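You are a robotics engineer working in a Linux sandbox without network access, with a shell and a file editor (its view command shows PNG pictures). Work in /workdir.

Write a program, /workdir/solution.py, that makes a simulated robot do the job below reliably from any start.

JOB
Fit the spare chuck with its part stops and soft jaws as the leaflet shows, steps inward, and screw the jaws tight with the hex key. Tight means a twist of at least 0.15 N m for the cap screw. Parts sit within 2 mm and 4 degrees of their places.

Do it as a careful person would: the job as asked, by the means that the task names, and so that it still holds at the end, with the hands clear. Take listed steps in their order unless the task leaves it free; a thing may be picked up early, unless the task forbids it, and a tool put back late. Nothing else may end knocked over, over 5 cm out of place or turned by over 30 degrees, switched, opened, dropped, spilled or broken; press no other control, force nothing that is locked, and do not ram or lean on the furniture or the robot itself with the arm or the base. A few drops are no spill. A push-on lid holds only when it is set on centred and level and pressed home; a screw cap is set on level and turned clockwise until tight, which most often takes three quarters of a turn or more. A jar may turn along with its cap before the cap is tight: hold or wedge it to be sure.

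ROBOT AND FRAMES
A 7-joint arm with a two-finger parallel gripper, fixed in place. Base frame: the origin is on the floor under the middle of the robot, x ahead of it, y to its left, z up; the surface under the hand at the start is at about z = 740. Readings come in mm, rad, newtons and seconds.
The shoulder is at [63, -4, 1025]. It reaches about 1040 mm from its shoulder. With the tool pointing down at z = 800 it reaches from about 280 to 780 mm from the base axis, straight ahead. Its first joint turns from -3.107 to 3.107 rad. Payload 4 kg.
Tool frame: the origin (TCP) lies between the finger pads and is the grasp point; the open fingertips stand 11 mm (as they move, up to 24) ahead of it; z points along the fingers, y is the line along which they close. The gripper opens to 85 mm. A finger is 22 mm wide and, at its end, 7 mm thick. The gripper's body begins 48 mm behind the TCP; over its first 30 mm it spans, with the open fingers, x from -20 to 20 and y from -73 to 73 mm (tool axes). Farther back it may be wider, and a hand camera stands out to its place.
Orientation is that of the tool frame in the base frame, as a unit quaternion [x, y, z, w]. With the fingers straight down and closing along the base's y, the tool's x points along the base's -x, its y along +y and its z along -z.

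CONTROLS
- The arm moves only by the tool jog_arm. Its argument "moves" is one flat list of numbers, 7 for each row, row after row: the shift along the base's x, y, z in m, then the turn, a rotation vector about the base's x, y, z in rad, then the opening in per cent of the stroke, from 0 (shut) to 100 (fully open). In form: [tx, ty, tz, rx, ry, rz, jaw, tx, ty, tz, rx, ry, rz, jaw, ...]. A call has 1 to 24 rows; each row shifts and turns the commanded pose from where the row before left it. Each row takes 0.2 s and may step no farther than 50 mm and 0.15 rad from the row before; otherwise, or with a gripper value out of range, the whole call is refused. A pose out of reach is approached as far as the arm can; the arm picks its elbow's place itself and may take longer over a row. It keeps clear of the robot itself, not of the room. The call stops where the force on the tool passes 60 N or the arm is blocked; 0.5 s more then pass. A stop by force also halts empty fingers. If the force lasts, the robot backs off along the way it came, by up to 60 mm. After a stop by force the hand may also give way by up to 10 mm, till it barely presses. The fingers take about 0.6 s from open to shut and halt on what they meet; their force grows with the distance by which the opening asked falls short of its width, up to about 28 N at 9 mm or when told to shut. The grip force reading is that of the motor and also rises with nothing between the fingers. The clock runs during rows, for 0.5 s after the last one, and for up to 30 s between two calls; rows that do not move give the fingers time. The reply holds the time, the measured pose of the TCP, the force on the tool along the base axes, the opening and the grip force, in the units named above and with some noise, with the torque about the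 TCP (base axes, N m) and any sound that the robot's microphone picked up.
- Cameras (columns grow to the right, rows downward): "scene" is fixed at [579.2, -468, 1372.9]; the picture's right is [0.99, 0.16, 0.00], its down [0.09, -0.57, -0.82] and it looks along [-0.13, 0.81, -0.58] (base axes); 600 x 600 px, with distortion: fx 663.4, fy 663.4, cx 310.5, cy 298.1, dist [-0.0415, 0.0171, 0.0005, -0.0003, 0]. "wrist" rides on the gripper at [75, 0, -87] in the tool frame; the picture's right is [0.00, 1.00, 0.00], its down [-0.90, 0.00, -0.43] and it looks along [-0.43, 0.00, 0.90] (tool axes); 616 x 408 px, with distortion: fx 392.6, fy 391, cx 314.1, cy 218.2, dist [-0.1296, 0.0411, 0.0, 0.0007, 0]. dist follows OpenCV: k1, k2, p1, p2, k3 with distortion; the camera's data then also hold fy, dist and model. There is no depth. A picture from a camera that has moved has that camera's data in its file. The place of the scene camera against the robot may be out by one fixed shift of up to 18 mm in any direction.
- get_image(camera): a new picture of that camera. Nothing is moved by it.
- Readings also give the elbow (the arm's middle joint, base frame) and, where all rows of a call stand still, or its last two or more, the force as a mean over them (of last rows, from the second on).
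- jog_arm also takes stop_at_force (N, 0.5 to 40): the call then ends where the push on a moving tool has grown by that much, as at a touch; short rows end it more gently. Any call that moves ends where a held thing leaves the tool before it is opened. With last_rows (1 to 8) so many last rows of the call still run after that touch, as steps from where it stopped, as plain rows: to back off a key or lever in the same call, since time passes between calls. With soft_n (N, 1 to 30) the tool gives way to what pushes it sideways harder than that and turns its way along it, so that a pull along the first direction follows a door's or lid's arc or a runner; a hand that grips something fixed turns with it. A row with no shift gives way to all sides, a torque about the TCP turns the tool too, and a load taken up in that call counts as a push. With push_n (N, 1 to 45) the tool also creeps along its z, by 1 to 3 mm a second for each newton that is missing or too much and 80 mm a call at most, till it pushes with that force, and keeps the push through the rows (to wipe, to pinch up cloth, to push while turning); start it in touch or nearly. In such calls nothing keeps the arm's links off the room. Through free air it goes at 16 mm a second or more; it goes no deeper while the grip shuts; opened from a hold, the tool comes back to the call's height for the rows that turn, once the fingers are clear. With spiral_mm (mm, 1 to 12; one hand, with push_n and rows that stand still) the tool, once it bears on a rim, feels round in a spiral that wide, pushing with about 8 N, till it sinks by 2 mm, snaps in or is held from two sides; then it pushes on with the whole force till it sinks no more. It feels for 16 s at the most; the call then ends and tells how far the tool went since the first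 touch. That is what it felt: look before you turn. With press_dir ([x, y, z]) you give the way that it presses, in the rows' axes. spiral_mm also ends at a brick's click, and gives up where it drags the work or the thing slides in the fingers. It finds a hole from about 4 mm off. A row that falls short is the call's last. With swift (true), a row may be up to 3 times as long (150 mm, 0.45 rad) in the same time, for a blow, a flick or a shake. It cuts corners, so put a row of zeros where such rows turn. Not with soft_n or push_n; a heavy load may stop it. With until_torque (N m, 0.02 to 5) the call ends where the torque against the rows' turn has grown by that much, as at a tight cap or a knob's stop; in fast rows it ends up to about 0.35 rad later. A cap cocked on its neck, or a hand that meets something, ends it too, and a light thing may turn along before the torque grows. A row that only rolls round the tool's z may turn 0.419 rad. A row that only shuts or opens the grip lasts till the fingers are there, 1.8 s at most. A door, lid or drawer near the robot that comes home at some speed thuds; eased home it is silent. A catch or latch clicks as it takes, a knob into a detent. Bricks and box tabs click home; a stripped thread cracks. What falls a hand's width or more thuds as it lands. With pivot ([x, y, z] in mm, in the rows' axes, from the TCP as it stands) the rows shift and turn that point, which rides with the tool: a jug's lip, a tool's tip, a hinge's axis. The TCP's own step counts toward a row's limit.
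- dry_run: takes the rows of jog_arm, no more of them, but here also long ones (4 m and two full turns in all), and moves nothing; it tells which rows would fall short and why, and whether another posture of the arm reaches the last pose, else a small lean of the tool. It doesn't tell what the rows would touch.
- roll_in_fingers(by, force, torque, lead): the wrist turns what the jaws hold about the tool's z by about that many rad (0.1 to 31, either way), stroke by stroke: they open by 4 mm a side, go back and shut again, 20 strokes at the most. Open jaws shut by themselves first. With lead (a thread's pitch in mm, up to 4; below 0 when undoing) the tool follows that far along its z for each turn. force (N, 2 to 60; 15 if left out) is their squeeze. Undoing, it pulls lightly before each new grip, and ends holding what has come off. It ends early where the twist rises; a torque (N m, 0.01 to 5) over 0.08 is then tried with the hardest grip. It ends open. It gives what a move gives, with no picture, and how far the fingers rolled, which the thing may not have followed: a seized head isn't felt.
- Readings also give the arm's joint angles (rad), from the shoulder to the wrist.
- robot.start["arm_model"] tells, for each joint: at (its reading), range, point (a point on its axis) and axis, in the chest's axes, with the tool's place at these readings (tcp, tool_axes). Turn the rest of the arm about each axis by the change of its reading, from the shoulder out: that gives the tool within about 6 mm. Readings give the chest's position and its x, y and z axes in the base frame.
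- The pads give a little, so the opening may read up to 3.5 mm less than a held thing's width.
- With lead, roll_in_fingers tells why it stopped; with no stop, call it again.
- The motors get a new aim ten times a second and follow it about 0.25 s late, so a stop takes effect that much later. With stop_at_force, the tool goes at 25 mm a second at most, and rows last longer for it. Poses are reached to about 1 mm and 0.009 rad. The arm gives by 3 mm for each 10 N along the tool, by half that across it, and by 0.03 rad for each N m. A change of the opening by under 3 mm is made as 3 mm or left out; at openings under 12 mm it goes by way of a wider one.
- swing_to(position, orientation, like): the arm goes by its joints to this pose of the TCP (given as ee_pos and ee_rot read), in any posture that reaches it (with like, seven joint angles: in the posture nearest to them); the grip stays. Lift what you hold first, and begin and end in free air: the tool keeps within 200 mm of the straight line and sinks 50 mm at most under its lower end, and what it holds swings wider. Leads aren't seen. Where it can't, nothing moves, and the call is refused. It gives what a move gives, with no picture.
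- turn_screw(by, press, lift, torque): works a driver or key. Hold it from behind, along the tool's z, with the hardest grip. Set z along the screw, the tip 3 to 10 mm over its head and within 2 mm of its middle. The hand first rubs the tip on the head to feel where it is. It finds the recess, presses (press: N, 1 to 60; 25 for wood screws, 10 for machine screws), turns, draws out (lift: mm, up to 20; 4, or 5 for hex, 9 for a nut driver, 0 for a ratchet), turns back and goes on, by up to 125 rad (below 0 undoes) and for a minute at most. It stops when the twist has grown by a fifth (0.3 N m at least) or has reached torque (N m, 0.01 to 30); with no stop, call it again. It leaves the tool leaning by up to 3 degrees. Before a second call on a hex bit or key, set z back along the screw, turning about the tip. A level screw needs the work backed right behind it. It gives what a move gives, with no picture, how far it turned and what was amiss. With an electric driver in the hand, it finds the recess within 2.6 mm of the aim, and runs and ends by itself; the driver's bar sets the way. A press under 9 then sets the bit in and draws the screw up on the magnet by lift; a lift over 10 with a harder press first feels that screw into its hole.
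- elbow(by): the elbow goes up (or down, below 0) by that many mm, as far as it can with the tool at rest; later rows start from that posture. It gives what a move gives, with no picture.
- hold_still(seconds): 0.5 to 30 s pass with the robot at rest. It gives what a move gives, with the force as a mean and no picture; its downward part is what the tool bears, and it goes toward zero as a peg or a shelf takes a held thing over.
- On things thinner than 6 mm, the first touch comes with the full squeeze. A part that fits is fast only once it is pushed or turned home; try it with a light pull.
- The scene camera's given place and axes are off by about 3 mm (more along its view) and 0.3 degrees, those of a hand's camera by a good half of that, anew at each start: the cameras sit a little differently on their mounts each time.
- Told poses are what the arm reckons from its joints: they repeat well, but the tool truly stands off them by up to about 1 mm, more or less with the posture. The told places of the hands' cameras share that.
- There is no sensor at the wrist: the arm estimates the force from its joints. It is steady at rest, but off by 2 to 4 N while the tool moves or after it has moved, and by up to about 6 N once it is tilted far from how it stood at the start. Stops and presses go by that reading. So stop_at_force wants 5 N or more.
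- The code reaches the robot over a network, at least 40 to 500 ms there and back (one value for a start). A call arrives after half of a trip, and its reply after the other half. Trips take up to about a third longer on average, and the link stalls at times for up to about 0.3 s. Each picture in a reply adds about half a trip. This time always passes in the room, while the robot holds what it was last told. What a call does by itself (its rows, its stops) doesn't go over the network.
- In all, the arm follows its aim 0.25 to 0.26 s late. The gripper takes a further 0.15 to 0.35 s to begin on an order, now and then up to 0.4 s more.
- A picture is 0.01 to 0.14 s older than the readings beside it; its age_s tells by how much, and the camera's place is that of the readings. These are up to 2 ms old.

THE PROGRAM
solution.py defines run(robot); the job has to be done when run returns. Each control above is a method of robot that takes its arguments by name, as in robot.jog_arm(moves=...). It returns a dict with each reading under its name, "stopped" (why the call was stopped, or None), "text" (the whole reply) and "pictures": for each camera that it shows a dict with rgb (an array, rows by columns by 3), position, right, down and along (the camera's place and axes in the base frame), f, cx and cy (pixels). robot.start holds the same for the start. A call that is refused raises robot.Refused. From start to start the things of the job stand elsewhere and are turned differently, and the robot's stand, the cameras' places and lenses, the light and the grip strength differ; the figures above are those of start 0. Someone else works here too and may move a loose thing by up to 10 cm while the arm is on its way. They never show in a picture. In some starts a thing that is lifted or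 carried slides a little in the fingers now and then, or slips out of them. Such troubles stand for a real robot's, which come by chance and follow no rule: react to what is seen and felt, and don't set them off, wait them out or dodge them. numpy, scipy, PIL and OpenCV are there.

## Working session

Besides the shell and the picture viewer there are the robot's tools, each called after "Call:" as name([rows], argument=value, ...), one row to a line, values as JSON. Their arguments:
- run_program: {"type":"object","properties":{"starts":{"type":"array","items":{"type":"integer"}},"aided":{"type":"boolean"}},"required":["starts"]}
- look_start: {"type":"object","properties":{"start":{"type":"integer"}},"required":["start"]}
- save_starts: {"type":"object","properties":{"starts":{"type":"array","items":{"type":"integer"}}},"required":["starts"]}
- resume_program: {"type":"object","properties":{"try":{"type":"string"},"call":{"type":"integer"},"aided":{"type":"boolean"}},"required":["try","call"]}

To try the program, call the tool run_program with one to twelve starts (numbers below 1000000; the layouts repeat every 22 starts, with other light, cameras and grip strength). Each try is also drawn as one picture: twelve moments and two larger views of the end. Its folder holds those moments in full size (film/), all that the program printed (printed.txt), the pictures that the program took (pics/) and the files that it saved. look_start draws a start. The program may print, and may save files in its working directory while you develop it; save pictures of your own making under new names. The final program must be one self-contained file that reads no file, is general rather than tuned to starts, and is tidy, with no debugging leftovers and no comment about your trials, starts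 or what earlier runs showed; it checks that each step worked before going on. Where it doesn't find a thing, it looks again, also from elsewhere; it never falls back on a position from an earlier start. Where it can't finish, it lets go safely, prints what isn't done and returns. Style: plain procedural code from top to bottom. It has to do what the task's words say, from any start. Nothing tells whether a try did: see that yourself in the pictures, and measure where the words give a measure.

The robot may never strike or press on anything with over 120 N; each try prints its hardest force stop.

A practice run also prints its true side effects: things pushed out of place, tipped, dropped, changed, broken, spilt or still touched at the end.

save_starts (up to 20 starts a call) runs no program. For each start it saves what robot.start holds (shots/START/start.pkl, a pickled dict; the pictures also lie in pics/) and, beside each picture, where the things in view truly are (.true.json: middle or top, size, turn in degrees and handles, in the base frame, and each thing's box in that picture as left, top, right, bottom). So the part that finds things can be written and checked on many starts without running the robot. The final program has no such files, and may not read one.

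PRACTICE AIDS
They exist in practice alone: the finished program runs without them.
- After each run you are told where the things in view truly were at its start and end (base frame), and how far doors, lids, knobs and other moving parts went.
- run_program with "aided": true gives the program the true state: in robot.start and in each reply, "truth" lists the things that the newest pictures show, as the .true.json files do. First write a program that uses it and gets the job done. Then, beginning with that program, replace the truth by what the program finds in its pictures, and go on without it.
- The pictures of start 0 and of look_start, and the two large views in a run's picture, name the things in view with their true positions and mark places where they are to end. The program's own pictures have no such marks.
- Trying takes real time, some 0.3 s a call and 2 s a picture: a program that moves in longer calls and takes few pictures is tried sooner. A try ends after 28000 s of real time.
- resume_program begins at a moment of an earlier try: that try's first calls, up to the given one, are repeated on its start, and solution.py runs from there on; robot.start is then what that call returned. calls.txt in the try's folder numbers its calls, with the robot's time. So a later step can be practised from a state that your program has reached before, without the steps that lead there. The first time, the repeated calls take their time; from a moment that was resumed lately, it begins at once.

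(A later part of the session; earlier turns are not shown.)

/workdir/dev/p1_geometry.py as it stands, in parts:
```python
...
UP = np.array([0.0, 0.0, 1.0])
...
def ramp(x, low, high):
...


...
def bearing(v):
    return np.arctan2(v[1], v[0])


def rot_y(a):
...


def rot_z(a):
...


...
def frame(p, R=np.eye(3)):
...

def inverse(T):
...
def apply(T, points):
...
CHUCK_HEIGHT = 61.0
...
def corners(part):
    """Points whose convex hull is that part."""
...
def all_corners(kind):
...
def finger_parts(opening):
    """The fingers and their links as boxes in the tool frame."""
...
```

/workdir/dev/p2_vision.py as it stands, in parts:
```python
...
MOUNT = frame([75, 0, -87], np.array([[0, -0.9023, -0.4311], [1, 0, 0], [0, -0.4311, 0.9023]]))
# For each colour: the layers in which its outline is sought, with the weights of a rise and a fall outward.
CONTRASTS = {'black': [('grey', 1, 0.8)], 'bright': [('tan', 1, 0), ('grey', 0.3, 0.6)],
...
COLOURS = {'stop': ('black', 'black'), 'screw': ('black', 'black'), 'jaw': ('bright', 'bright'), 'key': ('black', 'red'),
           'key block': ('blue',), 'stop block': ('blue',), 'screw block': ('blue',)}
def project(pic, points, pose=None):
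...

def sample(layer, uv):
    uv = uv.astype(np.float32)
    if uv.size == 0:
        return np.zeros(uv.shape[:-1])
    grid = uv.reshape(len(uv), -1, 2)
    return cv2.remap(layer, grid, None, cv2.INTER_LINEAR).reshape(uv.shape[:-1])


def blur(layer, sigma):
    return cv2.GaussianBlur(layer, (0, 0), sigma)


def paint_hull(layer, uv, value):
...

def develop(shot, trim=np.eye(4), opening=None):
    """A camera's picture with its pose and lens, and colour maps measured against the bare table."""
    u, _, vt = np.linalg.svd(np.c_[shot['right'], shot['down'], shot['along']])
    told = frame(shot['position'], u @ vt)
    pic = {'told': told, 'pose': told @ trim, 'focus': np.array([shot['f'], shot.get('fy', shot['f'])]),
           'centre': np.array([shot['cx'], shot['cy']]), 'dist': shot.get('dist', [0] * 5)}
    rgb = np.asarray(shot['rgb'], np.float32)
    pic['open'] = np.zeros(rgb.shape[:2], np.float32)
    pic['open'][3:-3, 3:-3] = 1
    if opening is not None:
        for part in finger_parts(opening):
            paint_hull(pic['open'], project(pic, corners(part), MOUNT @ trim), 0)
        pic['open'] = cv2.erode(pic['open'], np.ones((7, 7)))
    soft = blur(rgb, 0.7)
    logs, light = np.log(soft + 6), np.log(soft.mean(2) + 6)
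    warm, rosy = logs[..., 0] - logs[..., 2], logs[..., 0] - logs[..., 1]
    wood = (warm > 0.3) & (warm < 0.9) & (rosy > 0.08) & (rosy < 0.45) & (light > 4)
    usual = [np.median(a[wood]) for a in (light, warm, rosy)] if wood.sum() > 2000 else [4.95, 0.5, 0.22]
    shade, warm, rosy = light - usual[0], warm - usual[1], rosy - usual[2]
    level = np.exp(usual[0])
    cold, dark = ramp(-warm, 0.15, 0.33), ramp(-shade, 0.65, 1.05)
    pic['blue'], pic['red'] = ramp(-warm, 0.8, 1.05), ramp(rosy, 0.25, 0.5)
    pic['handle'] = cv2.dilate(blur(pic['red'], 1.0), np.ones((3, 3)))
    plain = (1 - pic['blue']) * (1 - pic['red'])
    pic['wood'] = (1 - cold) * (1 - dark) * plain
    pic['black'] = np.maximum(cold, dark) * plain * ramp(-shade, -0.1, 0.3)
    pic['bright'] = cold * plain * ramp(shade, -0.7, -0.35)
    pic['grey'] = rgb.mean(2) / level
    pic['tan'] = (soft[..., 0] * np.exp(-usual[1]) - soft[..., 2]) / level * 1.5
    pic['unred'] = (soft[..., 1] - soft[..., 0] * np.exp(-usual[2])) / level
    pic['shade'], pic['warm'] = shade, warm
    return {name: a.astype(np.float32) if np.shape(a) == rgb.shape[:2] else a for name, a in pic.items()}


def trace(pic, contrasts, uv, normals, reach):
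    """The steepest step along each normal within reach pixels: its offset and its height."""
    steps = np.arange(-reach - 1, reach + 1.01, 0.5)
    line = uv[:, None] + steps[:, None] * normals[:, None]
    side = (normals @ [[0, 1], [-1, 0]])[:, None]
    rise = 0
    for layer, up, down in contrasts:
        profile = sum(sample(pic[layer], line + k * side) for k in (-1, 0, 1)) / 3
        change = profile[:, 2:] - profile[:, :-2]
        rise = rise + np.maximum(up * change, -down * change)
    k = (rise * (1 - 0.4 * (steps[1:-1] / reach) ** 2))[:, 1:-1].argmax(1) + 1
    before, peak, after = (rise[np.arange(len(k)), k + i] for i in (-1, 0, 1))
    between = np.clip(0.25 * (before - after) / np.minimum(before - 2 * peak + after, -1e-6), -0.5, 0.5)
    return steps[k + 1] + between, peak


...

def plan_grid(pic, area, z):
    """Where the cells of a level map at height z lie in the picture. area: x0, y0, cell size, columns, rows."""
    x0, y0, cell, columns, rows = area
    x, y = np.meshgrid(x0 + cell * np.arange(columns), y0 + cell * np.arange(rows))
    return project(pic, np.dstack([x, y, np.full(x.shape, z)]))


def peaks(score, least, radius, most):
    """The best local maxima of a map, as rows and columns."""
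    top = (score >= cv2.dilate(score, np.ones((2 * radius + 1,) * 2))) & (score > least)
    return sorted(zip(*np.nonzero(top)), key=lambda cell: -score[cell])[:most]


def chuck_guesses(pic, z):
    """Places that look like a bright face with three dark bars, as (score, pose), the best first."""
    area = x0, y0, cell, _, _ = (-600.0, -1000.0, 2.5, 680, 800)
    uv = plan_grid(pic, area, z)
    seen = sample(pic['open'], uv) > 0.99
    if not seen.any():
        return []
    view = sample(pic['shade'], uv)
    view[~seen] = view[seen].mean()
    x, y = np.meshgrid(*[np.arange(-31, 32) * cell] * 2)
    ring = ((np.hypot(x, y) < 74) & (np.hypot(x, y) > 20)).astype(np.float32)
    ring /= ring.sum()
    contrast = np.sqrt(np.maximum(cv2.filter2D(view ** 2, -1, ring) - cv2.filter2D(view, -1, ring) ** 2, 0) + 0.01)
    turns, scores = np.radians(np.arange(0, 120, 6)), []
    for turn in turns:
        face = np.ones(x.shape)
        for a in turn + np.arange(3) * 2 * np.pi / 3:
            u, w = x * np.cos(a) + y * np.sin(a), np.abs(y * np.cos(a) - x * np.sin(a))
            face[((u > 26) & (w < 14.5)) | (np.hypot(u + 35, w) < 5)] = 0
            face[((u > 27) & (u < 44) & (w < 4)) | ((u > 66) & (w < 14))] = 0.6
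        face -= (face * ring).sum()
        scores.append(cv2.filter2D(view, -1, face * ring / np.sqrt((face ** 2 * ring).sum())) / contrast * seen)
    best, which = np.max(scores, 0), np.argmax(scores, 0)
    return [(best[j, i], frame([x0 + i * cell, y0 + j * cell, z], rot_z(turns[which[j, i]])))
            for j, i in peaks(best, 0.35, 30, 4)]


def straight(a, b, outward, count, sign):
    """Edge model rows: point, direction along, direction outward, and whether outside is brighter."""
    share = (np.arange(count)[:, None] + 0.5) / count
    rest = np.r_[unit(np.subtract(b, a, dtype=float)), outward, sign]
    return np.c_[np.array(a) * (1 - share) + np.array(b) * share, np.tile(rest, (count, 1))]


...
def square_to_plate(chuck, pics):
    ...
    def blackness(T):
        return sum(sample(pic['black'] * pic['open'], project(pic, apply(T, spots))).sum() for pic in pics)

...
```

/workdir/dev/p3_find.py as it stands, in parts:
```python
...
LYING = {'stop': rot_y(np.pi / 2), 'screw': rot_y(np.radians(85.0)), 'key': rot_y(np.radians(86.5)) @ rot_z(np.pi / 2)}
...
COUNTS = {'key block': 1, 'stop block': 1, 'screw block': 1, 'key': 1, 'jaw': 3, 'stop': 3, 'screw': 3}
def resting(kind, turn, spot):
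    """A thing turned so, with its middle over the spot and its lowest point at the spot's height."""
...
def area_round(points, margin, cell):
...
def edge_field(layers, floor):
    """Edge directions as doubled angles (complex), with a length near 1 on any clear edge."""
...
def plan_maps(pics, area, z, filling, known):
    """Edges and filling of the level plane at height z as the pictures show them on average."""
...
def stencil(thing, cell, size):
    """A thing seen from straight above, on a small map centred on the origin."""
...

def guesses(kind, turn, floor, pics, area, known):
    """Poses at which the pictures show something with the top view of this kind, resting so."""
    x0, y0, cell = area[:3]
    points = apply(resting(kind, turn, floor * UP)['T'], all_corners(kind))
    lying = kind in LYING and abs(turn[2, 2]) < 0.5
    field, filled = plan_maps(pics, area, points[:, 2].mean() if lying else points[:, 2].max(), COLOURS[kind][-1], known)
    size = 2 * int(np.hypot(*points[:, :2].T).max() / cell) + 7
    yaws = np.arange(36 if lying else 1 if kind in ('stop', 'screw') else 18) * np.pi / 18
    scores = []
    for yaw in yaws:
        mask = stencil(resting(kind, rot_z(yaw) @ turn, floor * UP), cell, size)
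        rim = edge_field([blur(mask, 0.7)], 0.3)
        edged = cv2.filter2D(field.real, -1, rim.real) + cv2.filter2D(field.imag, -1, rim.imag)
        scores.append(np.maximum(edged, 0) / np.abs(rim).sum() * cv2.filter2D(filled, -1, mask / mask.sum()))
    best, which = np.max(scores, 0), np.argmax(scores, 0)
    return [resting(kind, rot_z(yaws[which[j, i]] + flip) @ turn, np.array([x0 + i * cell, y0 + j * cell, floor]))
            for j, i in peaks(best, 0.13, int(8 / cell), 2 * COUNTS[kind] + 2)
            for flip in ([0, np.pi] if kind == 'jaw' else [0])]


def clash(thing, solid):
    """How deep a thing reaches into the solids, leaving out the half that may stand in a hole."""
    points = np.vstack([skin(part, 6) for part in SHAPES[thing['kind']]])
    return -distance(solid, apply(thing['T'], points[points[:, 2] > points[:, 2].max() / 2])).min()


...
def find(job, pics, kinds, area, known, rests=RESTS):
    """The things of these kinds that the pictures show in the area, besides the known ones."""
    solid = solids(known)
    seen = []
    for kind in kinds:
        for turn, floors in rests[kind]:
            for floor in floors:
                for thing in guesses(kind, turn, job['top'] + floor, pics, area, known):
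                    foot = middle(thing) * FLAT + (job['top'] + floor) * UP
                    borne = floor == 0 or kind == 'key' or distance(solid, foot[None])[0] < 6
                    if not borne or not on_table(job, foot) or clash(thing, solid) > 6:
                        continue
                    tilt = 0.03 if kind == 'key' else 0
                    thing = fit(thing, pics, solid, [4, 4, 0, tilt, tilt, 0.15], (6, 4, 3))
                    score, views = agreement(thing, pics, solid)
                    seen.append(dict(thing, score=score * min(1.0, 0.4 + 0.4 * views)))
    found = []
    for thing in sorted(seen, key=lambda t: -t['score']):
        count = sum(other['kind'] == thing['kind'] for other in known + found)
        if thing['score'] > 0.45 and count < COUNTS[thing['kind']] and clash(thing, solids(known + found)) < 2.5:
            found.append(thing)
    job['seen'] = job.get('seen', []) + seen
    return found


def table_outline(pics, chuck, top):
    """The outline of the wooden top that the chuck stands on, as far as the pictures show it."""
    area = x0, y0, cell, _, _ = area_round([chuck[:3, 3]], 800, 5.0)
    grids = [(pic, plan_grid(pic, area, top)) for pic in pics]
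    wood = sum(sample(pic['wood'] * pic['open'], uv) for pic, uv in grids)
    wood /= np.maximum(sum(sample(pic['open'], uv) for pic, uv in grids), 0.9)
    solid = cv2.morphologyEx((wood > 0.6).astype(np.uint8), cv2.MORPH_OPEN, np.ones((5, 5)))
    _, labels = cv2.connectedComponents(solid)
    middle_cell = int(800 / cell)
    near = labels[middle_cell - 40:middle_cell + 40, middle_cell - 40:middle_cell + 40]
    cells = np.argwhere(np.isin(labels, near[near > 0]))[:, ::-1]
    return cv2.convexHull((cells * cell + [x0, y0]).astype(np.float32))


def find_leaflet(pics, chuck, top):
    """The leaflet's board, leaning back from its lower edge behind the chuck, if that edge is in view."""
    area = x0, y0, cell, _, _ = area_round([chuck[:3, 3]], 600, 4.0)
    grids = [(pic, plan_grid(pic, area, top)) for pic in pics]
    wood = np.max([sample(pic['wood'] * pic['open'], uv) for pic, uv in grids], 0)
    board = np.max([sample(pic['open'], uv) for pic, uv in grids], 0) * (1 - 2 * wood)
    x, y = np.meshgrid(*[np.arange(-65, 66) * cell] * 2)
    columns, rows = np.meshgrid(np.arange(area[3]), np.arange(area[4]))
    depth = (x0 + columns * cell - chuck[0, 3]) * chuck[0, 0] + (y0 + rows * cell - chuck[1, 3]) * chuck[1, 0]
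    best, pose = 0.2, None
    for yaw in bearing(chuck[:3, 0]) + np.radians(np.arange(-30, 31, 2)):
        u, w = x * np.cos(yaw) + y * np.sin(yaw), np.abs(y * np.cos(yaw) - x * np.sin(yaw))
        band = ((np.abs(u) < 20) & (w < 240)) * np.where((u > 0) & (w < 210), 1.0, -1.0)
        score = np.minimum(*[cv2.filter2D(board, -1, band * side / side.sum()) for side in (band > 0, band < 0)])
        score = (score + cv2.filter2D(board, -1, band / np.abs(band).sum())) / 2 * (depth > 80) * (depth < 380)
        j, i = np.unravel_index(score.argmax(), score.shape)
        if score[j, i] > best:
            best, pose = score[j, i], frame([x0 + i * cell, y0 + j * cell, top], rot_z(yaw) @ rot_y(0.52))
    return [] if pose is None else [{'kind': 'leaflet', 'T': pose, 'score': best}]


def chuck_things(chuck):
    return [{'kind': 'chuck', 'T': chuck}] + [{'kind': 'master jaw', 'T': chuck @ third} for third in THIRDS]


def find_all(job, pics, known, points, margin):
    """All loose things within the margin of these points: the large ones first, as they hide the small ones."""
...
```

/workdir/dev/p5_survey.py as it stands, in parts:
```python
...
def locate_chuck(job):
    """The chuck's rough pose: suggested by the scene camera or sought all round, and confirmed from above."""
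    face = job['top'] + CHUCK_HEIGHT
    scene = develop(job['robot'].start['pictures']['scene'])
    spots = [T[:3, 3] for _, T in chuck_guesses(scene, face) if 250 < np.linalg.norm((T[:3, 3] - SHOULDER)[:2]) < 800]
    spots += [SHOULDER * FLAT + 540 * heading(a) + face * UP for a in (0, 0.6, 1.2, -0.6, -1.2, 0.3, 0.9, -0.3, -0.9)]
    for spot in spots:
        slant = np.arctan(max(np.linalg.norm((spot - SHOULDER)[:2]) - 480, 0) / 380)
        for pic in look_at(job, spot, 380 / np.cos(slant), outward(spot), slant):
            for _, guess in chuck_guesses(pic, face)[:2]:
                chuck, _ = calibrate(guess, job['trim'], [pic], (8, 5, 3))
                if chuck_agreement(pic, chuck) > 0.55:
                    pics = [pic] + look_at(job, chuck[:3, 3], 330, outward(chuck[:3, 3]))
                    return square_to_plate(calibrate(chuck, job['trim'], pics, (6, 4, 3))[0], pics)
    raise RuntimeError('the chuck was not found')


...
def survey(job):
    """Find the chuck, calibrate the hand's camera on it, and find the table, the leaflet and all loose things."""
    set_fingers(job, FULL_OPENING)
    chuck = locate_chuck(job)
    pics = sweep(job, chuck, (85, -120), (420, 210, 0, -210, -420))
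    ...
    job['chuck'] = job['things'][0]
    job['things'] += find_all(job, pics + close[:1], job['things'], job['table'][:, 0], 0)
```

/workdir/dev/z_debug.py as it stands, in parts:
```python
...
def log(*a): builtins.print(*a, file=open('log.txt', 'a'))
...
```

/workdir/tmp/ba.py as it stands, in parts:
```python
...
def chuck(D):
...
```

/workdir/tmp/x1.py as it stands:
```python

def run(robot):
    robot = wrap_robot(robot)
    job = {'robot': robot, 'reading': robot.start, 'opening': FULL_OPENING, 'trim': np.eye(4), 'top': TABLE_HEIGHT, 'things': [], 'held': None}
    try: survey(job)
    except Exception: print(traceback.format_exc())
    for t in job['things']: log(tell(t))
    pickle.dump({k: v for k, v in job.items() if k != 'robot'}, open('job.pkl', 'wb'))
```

```bash
cd /workdir; cp tmp/rp/job.pkl runs/015_start3/job.pkl; python - <<'E'
p=open('dev/p2_vision.py').read()
a=p.index("def sample("); b=p.index("def blur(")
p=p[:a]+'''def sample(layer, uv):
    if uv.size == 0:
        return np.zeros(uv.shape[:-1])
    grid = uv.astype(np.float32).reshape(len(uv), -1, 2)
    return cv2.remap(layer, grid, None, cv2.INTER_LINEAR).reshape(uv.shape[:-1]) / np.float32(LAYER_SCALE)


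'''+p[b:]
p=p.replace("# For each colour:","LAYER_SCALE = 4096\n# For each colour:")
a=p.index("def develop("); b=p.index("def trace(")
p=p[:a]+'''def develop(shot, trim=np.eye(4), opening=None):
    """A camera's picture with its pose and lens, and colour layers measured against the bare table."""
    u, _, vt = np.linalg.svd(np.c_[shot['right'], shot['down'], shot['along']])
    told = frame(shot['position'], u @ vt)
    pic = {'told': told, 'pose': told @ trim, 'focus': np.array([shot['f'], shot.get('fy', shot['f'])]),
           'centre': np.array([shot['cx'], shot['cy']]), 'dist': shot.get('dist', [0] * 5)}
    rgb = np.asarray(shot['rgb'], np.float32)
    clear = np.zeros(rgb.shape[:2], np.float32)
    clear[3:-3, 3:-3] = 1
    if opening is not None:
        for part in finger_parts(opening):
            paint_hull(clear, project(pic, corners(part), MOUNT @ trim), 0)
        clear = cv2.erode(clear, np.ones((7, 7)))
    soft = blur(rgb, 0.7)
    logs, light = np.log(soft + 6), np.log(soft.mean(2) + 6)
    warm, rosy = logs[..., 0] - logs[..., 2], logs[..., 0] - logs[..., 1]
    wood = (warm > 0.3) & (warm < 0.9) & (rosy > 0.08) & (rosy < 0.45) & (light > 4)
    usual = [np.median(a[wood]) for a in (light, warm, rosy)] if wood.sum() > 2000 else [4.95, 0.5, 0.22]
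    shade, warm, rosy = light - usual[0], warm - usual[1], rosy - usual[2]
    level = np.exp(usual[0])
    cold, dark = ramp(-warm, 0.15, 0.33), ramp(-shade, 0.65, 1.05)
    blue, red = ramp(-warm, 0.8, 1.05), ramp(rosy, 0.25, 0.5)
    plain = (1 - blue) * (1 - red)
    layers = {'open': clear, 'shade': shade, 'warm': warm, 'grey': rgb.mean(2) / level, 'blue': blue, 'red': red,
              'tan': (soft[..., 0] * np.exp(-usual[1]) - soft[..., 2]) / level * 1.5,
              'unred': (soft[..., 1] - soft[..., 0] * np.exp(-usual[2])) / level,
              'wood': (1 - cold) * (1 - dark) * plain * clear,
              'black': np.maximum(cold, dark) * plain * ramp(-shade, -0.1, 0.3) * clear,
              'bright': cold * plain * ramp(shade, -0.7, -0.35),
              'handle': cv2.dilate(blur(red, 1.0), np.ones((3, 3)))}
    return dict(pic, **{name: (layer * LAYER_SCALE).astype(np.int16) for name, layer in layers.items()})


'''+p[b:]
p=p.replace("pic['black'] * pic['open']","pic['black']")
a=p.index("def plan_grid("); b=p.index("def chuck_guesses(")
p=p[:a]+'''def plan_grid(pic, area, z):
    """Where the cells of a level map at height z lie in the picture. area: x0, y0, cell size, columns, rows."""
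    x0, y0, cell, columns, rows = area
    x, y = np.meshgrid(*[start + cell * np.arange(n, dtype=np.float32) for start, n in ((x0, columns), (y0, rows))])
    points = np.dstack([x, y, np.full(x.shape, z)]).astype(np.float32)
    return project(pic, points, pic['pose'].astype(np.float32)).astype(np.float32)


def peaks(score_at, turns, area, least, radius, most):
    """The best local maxima over the maps that score_at gives for these turns, as (score, x, y, turn)."""
    x0, y0, cell, columns, rows = area
    best, which = np.zeros((2, rows, columns), np.float32)
    for turn in turns:
        score = score_at(turn)
        which[score > best] = turn
        best = np.maximum(best, score)
    top = (best >= cv2.dilate(best, np.ones((2 * int(radius / cell) + 1,) * 2))) & (best > least)
    return sorted(((best[j, i], x0 + i * cell, y0 + j * cell, float(which[j, i])) for j, i in np.argwhere(top)),
                  reverse=True)[:most]


'''+p[b:]
a=p.index("def chuck_guesses("); b=p.index("def straight(")
p=p[:a]+'''def chuck_guesses(pic, z):
    """Poses at which the picture shows something like a bright face with three dark bars, the best first."""
    area = (-600.0, -1000.0, 2.5, 680, 800)
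    uv = plan_grid(pic, area, z)
    seen = sample(pic['open'], uv) > 0.99
    if not seen.any():
        return []
    view = sample(pic['shade'], uv)
    view[~seen] = view[seen].mean()
    x, y = np.meshgrid(*[np.arange(-31, 32) * 2.5] * 2)
    ring = ((np.hypot(x, y) < 74) & (np.hypot(x, y) > 20)).astype(np.float32)
    ring /= ring.sum()
    contrast = np.sqrt(np.maximum(cv2.filter2D(view ** 2, -1, ring) - cv2.filter2D(view, -1, ring) ** 2, 0) + 0.01)

    def score_at(turn):
        face = np.ones(x.shape)
        for a in turn + np.arange(3) * 2 * np.pi / 3:
            u, w = x * np.cos(a) + y * np.sin(a), np.abs(y * np.cos(a) - x * np.sin(a))
            face[((u > 26) & (w < 14.5)) | (np.hypot(u + 35, w) < 5)] = 0
            face[((u > 27) & (u < 44) & (w < 4)) | ((u > 66) & (w < 14))] = 0.6
        face -= (face * ring).sum()
        return cv2.filter2D(view, -1, face * ring / np.sqrt((face ** 2 * ring).sum())) / contrast * seen

    return [frame([px, py, z], rot_z(turn))
            for _, px, py, turn in peaks(score_at, np.radians(np.arange(0, 120, 6)), area, 0.35, 75, 4)]


'''+p[b:]
open('dev/p2_vision.py','w').write(p)

p=open('dev/p3_find.py').read()
p=p.replace("pic['wood'] * pic['open']","pic['wood']")
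a=p.index("def guesses("); b=p.index("def clash(")
p=p[:a]+'''def guesses(kind, turn, floor, pics, area, known):
    """Poses at which the pictures show something with the top view of this kind, resting so."""
    points = apply(resting(kind, turn, floor * UP)['T'], all_corners(kind))
    lying = kind in LYING and abs(turn[2, 2]) < 0.5
    field, filled = plan_maps(pics, area, points[:, 2].mean() if lying else points[:, 2].max(), COLOURS[kind][-1], known)
    size = 2 * int(np.hypot(*points[:, :2].T).max() / area[2]) + 7

    def score_at(yaw):
        mask = stencil(resting(kind, rot_z(yaw) @ turn, floor * UP), area[2], size)
        rim = edge_field([blur(mask, 0.7)], 0.3)
        edged = cv2.filter2D(field.real, -1, rim.real) + cv2.filter2D(field.imag, -1, rim.imag)
        return np.maximum(edged, 0) / np.abs(rim).sum() * cv2.filter2D(filled, -1, mask / mask.sum())

    yaws = np.arange(36 if lying else 1 if kind in ('stop', 'screw') else 18) * np.pi / 18
    return [resting(kind, rot_z(yaw + flip) @ turn, np.array([x, y, floor]))
            for _, x, y, yaw in peaks(score_at, yaws, area, 0.13, 8, 2 * COUNTS[kind] + 2)
            for flip in ([0, np.pi] if kind == 'jaw' else [0])]


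'''+p[b:]
p=p.replace("    job['seen'] = job.get('seen', []) + seen\n","")
a=p.index("def find_leaflet("); b=p.index("def chuck_things(")
p=p[:a]+'''def find_leaflet(pics, chuck, top):
    """A list with the leaflet's board, which leans back from a straight lower edge behind the chuck."""
    area = area_round([apply(chuck, [230, 0, 0])], 500, 4.0)
    grids = [(pic, plan_grid(pic, area, top)) for pic in pics]
    wood = np.max([sample(pic['wood'], uv) for pic, uv in grids], 0)
    board = np.max([sample(pic['open'], uv) for pic, uv in grids], 0) * (1 - 2 * wood)
    x, y = np.meshgrid(*[np.arange(-65, 66) * 4.0] * 2)

    def score_at(yaw):
        u, w = x * np.cos(yaw) + y * np.sin(yaw), np.abs(y * np.cos(yaw) - x * np.sin(yaw))
        band = ((np.abs(u) < 20) & (w < 240)) * np.where((u > 0) & (w < 210), 1.0, -1.0)
        score = np.minimum(*[cv2.filter2D(board, -1, band * side / side.sum()) for side in (band > 0, band < 0)])
        return (score + cv2.filter2D(board, -1, band / np.abs(band).sum())) / 2

    yaws = bearing(chuck[:3, 0]) + np.radians(np.arange(-30, 31, 2))
    poses = [frame([px, py, top], rot_z(yaw) @ rot_y(0.52)) for _, px, py, yaw in peaks(score_at, yaws, area, 0.3, 60, 6)]
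    return [{'kind': 'leaflet', 'T': T} for T in poses if 80 < apply(inverse(chuck), T[:3, 3])[0] < 380][:1]


'''+p[b:]
open('dev/p3_find.py','w').write(p)
p=open('dev/p5_survey.py').read()
p=p.replace("for _, T in chuck_guesses","for T in chuck_guesses").replace("for _, guess in chuck_guesses","for guess in chuck_guesses")
p=p.replace("""    job['things'] += find_all(job, pics + close[:1], job['things'], job['table'][:, 0], 0)
""","""    job['things'] += find_all(job, pics + close[:1], job['things'], job['table'][:, 0], 0)
    back = ((job['table'][:, 0] - chuck[:2, 3]) @ chuck[:2, 0]).max()
    job['things'].append({'kind': 'wall', 'T': chuck @ frame([max(back - 40, 260), 0, -CHUCK_HEIGHT])})
""")
open('dev/p5_survey.py','w').write(p)
E
python tmp/replay.py runs/015_start3 dev/p*_*.py dev/z_debug.py tmp/x1.py;  tail -15 tmp/rp/log.txt | cut -c1-100
```

```text
peak MB 296.03515625 cpu 23.446120601
leaflet mid [658.45 609.36 847.41] yaw 53.0 tilt 29.8 score 0.00
stop block mid [120.14 544.41 751.35] yaw 135.1 tilt 0.0 score 0.99 TRUE [120.0, 544.0, 751.0] yaw -
screw block mid [473.34 191.23 753.35] yaw 135.1 tilt 0.0 score 0.99 TRUE [474.0, 191.0, 753.0] yaw 
key block mid [617.17 323.28 763.35] yaw 74.8 tilt 0.0 score 0.86 TRUE [618.0, 323.0, 763.0] yaw -15
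jaw mid [375.98 592.73 755.35] yaw -30.5 tilt 0.0 score 0.99 TRUE [376.0, 592.0, 755.0] yaw -30.0 ti
jaw mid [255.37 589.54 755.35] yaw -134.4 tilt 0.0 score 0.96 TRUE [255.0, 589.0, 755.0] yaw -135.0 
jaw mid [140.32 398.3  755.35] yaw -113.6 tilt 0.0 score 0.95 TRUE [140.0, 398.0, 755.0] yaw -114.0 
key mid [618.56 321.34 793.85] yaw 164.2 tilt 1.9 score 0.89 TRUE [618.0, 323.0, 793.0] yaw -15.0 ti
stop mid [215.64 456.72 760.85] yaw 0.6 tilt 0.0 score 1.00 TRUE [216.0, 456.0, 760.0] yaw 32.0 tilt
stop mid [240.33 753.9  760.85] yaw -0.2 tilt 0.0 score 0.97 TRUE [241.0, 754.0, 760.0] yaw -40.0 ti
stop mid [314.21 630.71 760.85] yaw 0.9 tilt 0.0 score 0.96 TRUE [314.0, 630.0, 760.0] yaw -102.0 ti
screw mid [578.36 150.89 745.91] yaw 21.2 tilt 85.0 score 0.95 TRUE [578.0, 150.0, 745.0] yaw -88.0 
screw mid [368.   248.72 745.91] yaw -121.2 tilt 85.0 score 0.93 TRUE [368.0, 248.0, 745.0] yaw -13.
screw mid [481.57 272.34 745.91] yaw -174.7 tilt 85.0 score 0.91 TRUE [482.0, 272.0, 745.0] yaw -66.
wall mid [ 692.71  764.25 1240.35] yaw 45.0 tilt 0.0 score 0.00
```

```bash
cd /workdir && ls -la . dev tmp runs | head -150 && wc -l dev/*.py
```

```text
.:
total 84
drwxr-xr-x  9 agent agent  4096 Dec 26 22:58 .
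drwxr-xr-x 22 root  root   4096 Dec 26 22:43 ..
drwxr-xr-x 14 agent agent  4096 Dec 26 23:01 data
drwxr-xr-x  2 agent agent  4096 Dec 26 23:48 dev
drwxr-xr-x  2 agent agent  4096 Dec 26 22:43 pics
drwxr-xr-x 47 agent agent  4096 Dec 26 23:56 runs
drwxr-xr-x 30 agent agent  4096 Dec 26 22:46 shots
-rw-r--r--  1 agent agent 45774 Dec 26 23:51 solution.py
drwxr-xr-x  3 agent agent  4096 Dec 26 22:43 start0
drwxr-xr-x  3 agent agent  4096 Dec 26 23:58 tmp

dev:
total 76
drwxr-xr-x 2 agent agent  4096 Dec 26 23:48 .
drwxr-xr-x 9 agent agent  4096 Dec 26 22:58 ..
-rw-r--r-- 1 agent agent  3000 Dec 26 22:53 base.py
-rw-r--r-- 1 agent agent  1494 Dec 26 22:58 kin0.py
-rw-r--r-- 1 agent agent   417 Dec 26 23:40 p0_head.py
-rw-r--r-- 1 agent agent  6452 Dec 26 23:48 p1_geometry.py
-rw-r--r-- 1 agent agent 16009 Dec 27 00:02 p2_vision.py
-rw-r--r-- 1 agent agent  8354 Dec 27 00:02 p3_find.py
-rw-r--r-- 1 agent agent  7865 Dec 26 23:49 p4_arm.py
-rw-r--r-- 1 agent agent  3854 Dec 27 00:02 p5_survey.py
-rw-r--r-- 1 agent agent  1689 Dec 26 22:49 vis.py
-rw-r--r-- 1 agent agent  2512 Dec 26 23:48 z_debug.py

runs:
total 188
drwxr-xr-x 47 agent agent 4096 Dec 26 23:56 .
drwxr-xr-x  9 agent agent 4096 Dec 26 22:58 ..
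drwxr-xr-x  3 agent agent 4096 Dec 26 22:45 002_start1
drwxr-xr-x  4 agent agent 4096 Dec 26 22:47 004_start0
drwxr-xr-x  4 agent agent 4096 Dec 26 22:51 005_start0
drwxr-xr-x  4 agent agent 4096 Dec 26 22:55 006_start0
drwxr-xr-x  4 agent agent 4096 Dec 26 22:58 007_start13
drwxr-xr-x  4 agent agent 4096 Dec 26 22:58 007_start2
drwxr-xr-x  4 agent agent 4096 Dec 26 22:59 008_start0
drwxr-xr-x  4 agent agent 4096 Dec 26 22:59 008_start1
drwxr-xr-x  4 agent agent 4096 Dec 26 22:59 008_start10
drwxr-xr-x  4 agent agent 4096 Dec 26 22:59 008_start11
drwxr-xr-x  4 agent agent 4096 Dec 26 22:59 008_start15
drwxr-xr-x  4 agent agent 4096 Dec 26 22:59 008_start17
drwxr-xr-x  4 agent agent 4096 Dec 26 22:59 008_start18
drwxr-xr-x  4 agent agent 4096 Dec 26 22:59 008_start3
drwxr-xr-x  4 agent agent 4096 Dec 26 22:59 008_start5
drwxr-xr-x  4 agent agent 4096 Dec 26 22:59 008_start8
drwxr-xr-x  4 agent agent 4096 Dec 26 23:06 009_start22
drwxr-xr-x  3 agent agent 4096 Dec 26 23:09 010_start22
drwxr-xr-x  4 agent agent 4096 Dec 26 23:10 011_start22
drwxr-xr-x  4 agent agent 4096 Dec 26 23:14 012_start22
drwxr-xr-x  4 agent agent 4096 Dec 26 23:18 013_start22
drwxr-xr-x  4 agent agent 4096 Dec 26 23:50 014_start1
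drwxr-xr-x  4 agent agent 4096 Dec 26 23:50 014_start8
drwxr-xr-x  4 agent agent 4096 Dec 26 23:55 015_start0
drwxr-xr-x  4 agent agent 4096 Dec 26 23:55 015_start1
drwxr-xr-x  4 agent agent 4096 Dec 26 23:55 015_start10
drwxr-xr-x  4 agent agent 4096 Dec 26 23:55 015_start2
drwxr-xr-x  4 agent agent 4096 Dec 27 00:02 015_start3
drwxr-xr-x  4 agent agent 4096 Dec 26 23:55 015_start4
drwxr-xr-x  4 agent agent 4096 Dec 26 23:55 015_start5
drwxr-xr-x  4 agent agent 4096 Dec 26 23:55 015_start6
drwxr-xr-x  4 agent agent 4096 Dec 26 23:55 015_start7
drwxr-xr-x  4 agent agent 4096 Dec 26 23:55 015_start8
drwxr-xr-x  4 agent agent 4096 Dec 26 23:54 015_start9
drwxr-xr-x  4 agent agent 4096 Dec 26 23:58 016_start11
drwxr-xr-x  4 agent agent 4096 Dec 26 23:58 016_start12
drwxr-xr-x  4 agent agent 4096 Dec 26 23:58 016_start13
drwxr-xr-x  4 agent agent 4096 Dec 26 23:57 016_start14
drwxr-xr-x  4 agent agent 4096 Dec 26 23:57 016_start15
drwxr-xr-x  4 agent agent 4096 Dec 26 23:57 016_start16
drwxr-xr-x  4 agent agent 4096 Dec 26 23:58 016_start17
drwxr-xr-x  4 agent agent 4096 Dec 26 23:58 016_start18
drwxr-xr-x  4 agent agent 4096 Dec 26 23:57 016_start19
drwxr-xr-x  4 agent agent 4096 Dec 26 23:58 016_start20
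drwxr-xr-x  4 agent agent 4096 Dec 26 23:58 016_start21

tmp:
total 25164
drwxr-xr-x 3 agent agent    4096 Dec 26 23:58 .
drwxr-xr-x 9 agent agent    4096 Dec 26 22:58 ..
-rw-r--r-- 1 agent agent 3298766 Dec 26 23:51 a.png
-rw-r--r-- 1 agent agent 3269111 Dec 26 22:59 b.png
-rw-r--r-- 1 agent agent    1466 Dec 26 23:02 ba.pkl
-rw-r--r-- 1 agent agent    6110 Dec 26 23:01 ba.py
-rw-r--r-- 1 agent agent 1335844 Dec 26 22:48 c.png
-rw-r--r-- 1 agent agent    4010 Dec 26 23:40 cal.pkl
-rw-r--r-- 1 agent agent    1150 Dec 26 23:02 col.py
-rw-r--r-- 1 agent agent    1694 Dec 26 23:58 lib.py
-rw-r--r-- 1 agent agent 3224440 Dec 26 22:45 m_scene0.png
-rw-r--r-- 1 agent agent 3334507 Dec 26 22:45 m_scene1.png
-rw-r--r-- 1 agent agent 3190916 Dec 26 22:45 m_scene2.png
-rw-r--r-- 1 agent agent 1084200 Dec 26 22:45 m_scene3.png
-rw-r--r-- 1 agent agent 2226688 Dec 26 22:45 m_wrist0.png
-rw-r--r-- 1 agent agent 1956495 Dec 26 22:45 m_wrist1.png
-rw-r--r-- 1 agent agent 2051142 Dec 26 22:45 m_wrist2.png
-rw-r--r-- 1 agent agent  668749 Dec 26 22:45 m_wrist3.png
-rw-r--r-- 1 agent agent     501 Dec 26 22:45 mont.py
-rw-r--r-- 1 agent agent     911 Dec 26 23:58 replay.py
drwxr-xr-x 2 agent agent    4096 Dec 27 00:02 rp
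-rw-r--r-- 1 agent agent     828 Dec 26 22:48 show.py
-rw-r--r-- 1 agent agent    1954 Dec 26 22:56 t1.py
-rw-r--r-- 1 agent agent     453 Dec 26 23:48 t10.py
-rw-r--r-- 1 agent agent    1353 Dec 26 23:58 t11.py
-rw-r--r-- 1 agent agent     694 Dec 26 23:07 t2.py
-rw-r--r-- 1 agent agent     557 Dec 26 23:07 t3.py
-rw-r--r-- 1 agent agent    2714 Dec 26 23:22 t4.py
-rw-r--r-- 1 agent agent     720 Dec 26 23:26 t5.py
-rw-r--r-- 1 agent agent    1331 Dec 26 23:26 t6.py
-rw-r--r-- 1 agent agent    2406 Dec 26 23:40 t7.py
-rw-r--r-- 1 agent agent     594 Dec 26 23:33 t8.py
-rw-r--r-- 1 agent agent    1132 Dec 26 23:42 t9.py
-rw-r--r-- 1 agent agent     392 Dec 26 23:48 x1.py
   56 dev/base.py
   27 dev/kin0.py
   11 dev/p0_head.py
  186 dev/p1_geometry.py
  318 dev/p2_vision.py
  158 dev/p3_find.py
  199 dev/p4_arm.py
   71 dev/p5_survey.py
   31 dev/vis.py
   32 dev/z_debug.py
 1089 total
```

```bash
cd /workdir && cat dev/p0_head.py dev/p1_geometry.py
```

```text
"""Fit the spare chuck: part stops, soft jaws (steps inward), cap screws, then tighten with the hex key.

Lengths are in mm and angles in rad. A pose is a 4 x 4 matrix in the base frame. A thing is a dict
with its kind and its pose T. The dict `job` carries the robot and all that is known of the table.
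"""
from functools import lru_cache

import cv2
import numpy as np
from scipy.spatial.transform import Rotation


# ---------------------------------------------------------------- geometry

UP = np.array([0.0, 0.0, 1.0])
FLAT = np.array([1.0, 1.0, 0.0])


def unit(v):
    return v / np.maximum(np.linalg.norm(v, axis=-1, keepdims=True), 1e-9)


def wrap(a):
    return (a + np.pi) % (2 * np.pi) - np.pi


def ramp(x, low, high):
    return np.clip((x - low) / (high - low), 0, 1)


def heading(a):
    return np.array([np.cos(a), np.sin(a), 0.0])


def bearing(v):
    return np.arctan2(v[1], v[0])


def rot_y(a):
    c, s = np.cos(a), np.sin(a)
    return np.array([[c, 0, s], [0, 1.0, 0], [-s, 0, c]])


def rot_z(a):
    c, s = np.cos(a), np.sin(a)
    return np.array([[c, -s, 0], [s, c, 0], [0, 0, 1.0]])


def rot(vector):
    return cv2.Rodrigues(np.array(vector, float))[0]


def rot_vector(R):
    return Rotation.from_matrix(R).as_rotvec()


def frame(p, R=np.eye(3)):
    T = np.eye(4)
    T[:3, :3], T[:3, 3] = R, p
    return T


def inverse(T):
    return frame(-T[:3, :3].T @ T[:3, 3], T[:3, :3].T)


def apply(T, points):
    return np.asarray(points, float) @ T[:3, :3].T + T[:3, 3]


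def shifted(T, by):
    return frame(T[:3, 3] + by, T[:3, :3])


def backed(T, by):
    return shifted(T, -by * T[:3, 2])


def apart(a, b):
    """The level distance between two poses."""
    return np.linalg.norm(a[:2, 3] - b[:2, 3])


def apart_in_space(a, b):
    return np.linalg.norm(a[:3, 3] - b[:3, 3])


def hand_axes(yaw, lean=0.0):
    """The tool pointing down with its x along yaw, its tip then swung toward that way by lean."""
    return rot_z(yaw) @ np.diag([1.0, -1.0, -1.0]) @ rot_y(lean)


def adjust(misses, spread, noise, start=0.0):
    """Robust least squares for small corrections that are expected within spread of zero."""
    spread = np.array(spread, float)
    x = start / spread
    slope = (np.array([misses(x * spread + step) for step in 0.01 * np.diag(spread)]) - misses(x * spread)).T * 100
    for _ in range(4):
        miss = misses(x * spread)
        weight = 0.15 / (noise ** 2 + miss ** 2)
        x -= np.linalg.solve(slope.T @ (weight[:, None] * slope) + np.eye(len(x)), slope.T @ (weight * miss) + x)
    return x * spread


# ---------------------------------------------------------------- shapes

# A shape's parts are (form, middle x y z, half size x y z). Stops, screws and the key have their
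# origin at the tip, a jaw has its step toward -x, the chuck has its origin on its face.
BOX, ROD, ROUNDED = range(3)
SHAPES = {
    'stop': [(ROD, 0, 0, 6.5, 4.9, 4.9, 6.5), (ROD, 0, 0, 27, 8, 8, 14)],
    'screw': [(ROD, 0, 0, 17.5, 3.7, 3.7, 17.5), (ROD, 0, 0, 39, 6.5, 6.5, 4)],
    'jaw': [(BOX, -21.5, 0, 10, 6.5, 13, 10), (BOX, 6.5, 0, 15, 21.5, 13, 15)],
    'key': [(ROD, 0, 0, 39.5, 3.2, 3.2, 39.5), (ROUNDED, 0, 0, 87, 35, 8, 8)],
    'key block': [(BOX, 0, 0, 23, 36, 36, 23)],
    'stop block': [(BOX, 0, 0, 11, 66, 20, 11)],
    'screw block': [(BOX, 0, 0, 13, 66, 20, 13)],
    'chuck': [(ROD, 0, 0, -24.5, 80, 80, 24.5), (BOX, 0, 0, -55, 85, 85, 6), (BOX, 0, 0, -54, 12, 108, 7)],
    'master jaw': [(BOX, 52.5, 0, 2.5, 26.5, 15, 2.5), (BOX, 35.5, 0, 7, 8.2, 3.7, 1.5), (BOX, 70, 0, 7, 3.7, 14, 1.5)],
    'leaflet': [(BOX, 50, 0, 152, 50, 212, 152)],
    'wall': [(BOX, 100, 0, 500, 100, 1500, 500)],
}
CHUCK_HEIGHT = 61.0
THIRDS = [frame([0, 0, 0], rot_z(k * 2 * np.pi / 3)) for k in range(3)]


@lru_cache(maxsize=None)
def corners(part):
    """Points whose convex hull is that part."""
    turns = np.arange(24) * np.pi / 12
    ring = np.c_[np.cos(turns), np.sin(turns)] if part[0] == ROD else np.array([[1, 1], [-1, 1], [-1, -1], [1, -1]])
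    ends = np.vstack([np.c_[ring, np.full(len(ring), z)] for z in (-1, 1)])
    inset = 4 - 4 * unit(np.array(list(np.ndindex(3, 3, 3)))[1:]) if part[0] == ROUNDED else np.zeros((1, 3))
    return (ends[:, None] * (part[4:] - inset)).reshape(-1, 3) + part[1:4]


def all_corners(kind):
    return np.vstack([corners(part) for part in SHAPES[kind]])


def middle(thing):
    points = all_corners(thing['kind'])
    return apply(thing['T'], (points.min(0) + points.max(0)) / 2)


def solids(things):
    """The boxes and cylinders of these things, stacked for distance()."""
    poses = np.array([t['T'] @ frame(part[1:4]) for t in things for part in SHAPES[t['kind']]]).reshape(-1, 4, 4)
    parts = np.array([part for t in things for part in SHAPES[t['kind']]], float).reshape(-1, 7)
    return poses, parts[:, 0] == ROD, parts[:, 4:]


def distance(solid, points):
    """Each point's distance from the nearest solid, negative inside."""
    poses, is_round, half = solid
    gap = np.maximum(points.min(0) - poses[:, :3, 3], poses[:, :3, 3] - points.max(0)).max(1)
    near = gap < np.linalg.norm(half, axis=1) + 40
    poses, is_round, half = poses[near], is_round[near], half[near]
    local = np.abs((points - poses[:, None, :3, 3]) @ poses[:, :3, :3])
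    local[is_round, :, 0] = np.hypot(local[is_round, :, 0], local[is_round, :, 1])
    local[is_round, :, 1] = 0
    over = local - half[:, None]
    signed = np.linalg.norm(np.maximum(over, 0), axis=2) + np.minimum(over.max(2), 0)
    return signed.min(0, initial=40.0)


@lru_cache(maxsize=None)
def skin(part, spacing):
    """Points all over the surface of a box or cylinder."""
    half = np.array(part[4:], float)
    grid = np.meshgrid(*[np.linspace(-1, 1, int(2 * h / spacing) + 2) for h in half])
    points = np.stack(grid, -1).reshape(-1, 3)
    points = points[np.abs(points).max(1) > 0.999]
    if part[0] == ROD:
        points[:, :2] = unit(points[:, :2]) * np.abs(points[:, :2]).max(1, keepdims=True)
    return points * half + part[1:4]


def finger_tip(opening):
    """How far the fingertips stand ahead of the TCP."""
    return np.sqrt(57.15 ** 2 - (opening / 2 - 5.8) ** 2) - 32.85


def finger_parts(opening):
    """The fingers and their links as boxes in the tool frame."""
    y, tip = opening / 2, finger_tip(opening)
    link = min(y + 33, 73)
    parts = []
    for side in (1, -1):
        parts += [(BOX, 0, side * (y + 3.8), tip - 19, 11, 3.8, 19),
                  (BOX, 0, side * (y + 11), tip - 24, 9, 3.5, 15),
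                  (BOX, 0, side * (y + link + 5) / 2, (tip - 34 - 70) / 2, 19, (link - y - 5) / 2, (tip + 36) / 2)]
    return parts


HAND_BODY = [(BOX, 0, 0, -68, 22, 48, 22), (ROD, 0, 0, -115, 44, 44, 35), (ROD, 0, 0, -255, 52, 52, 105),
             (BOX, -43, 0, -97, 14, 19, 26), (BOX, 79, 0, -94, 22, 17, 19), (BOX, 50, 0, -145, 35, 51, 38)]
```

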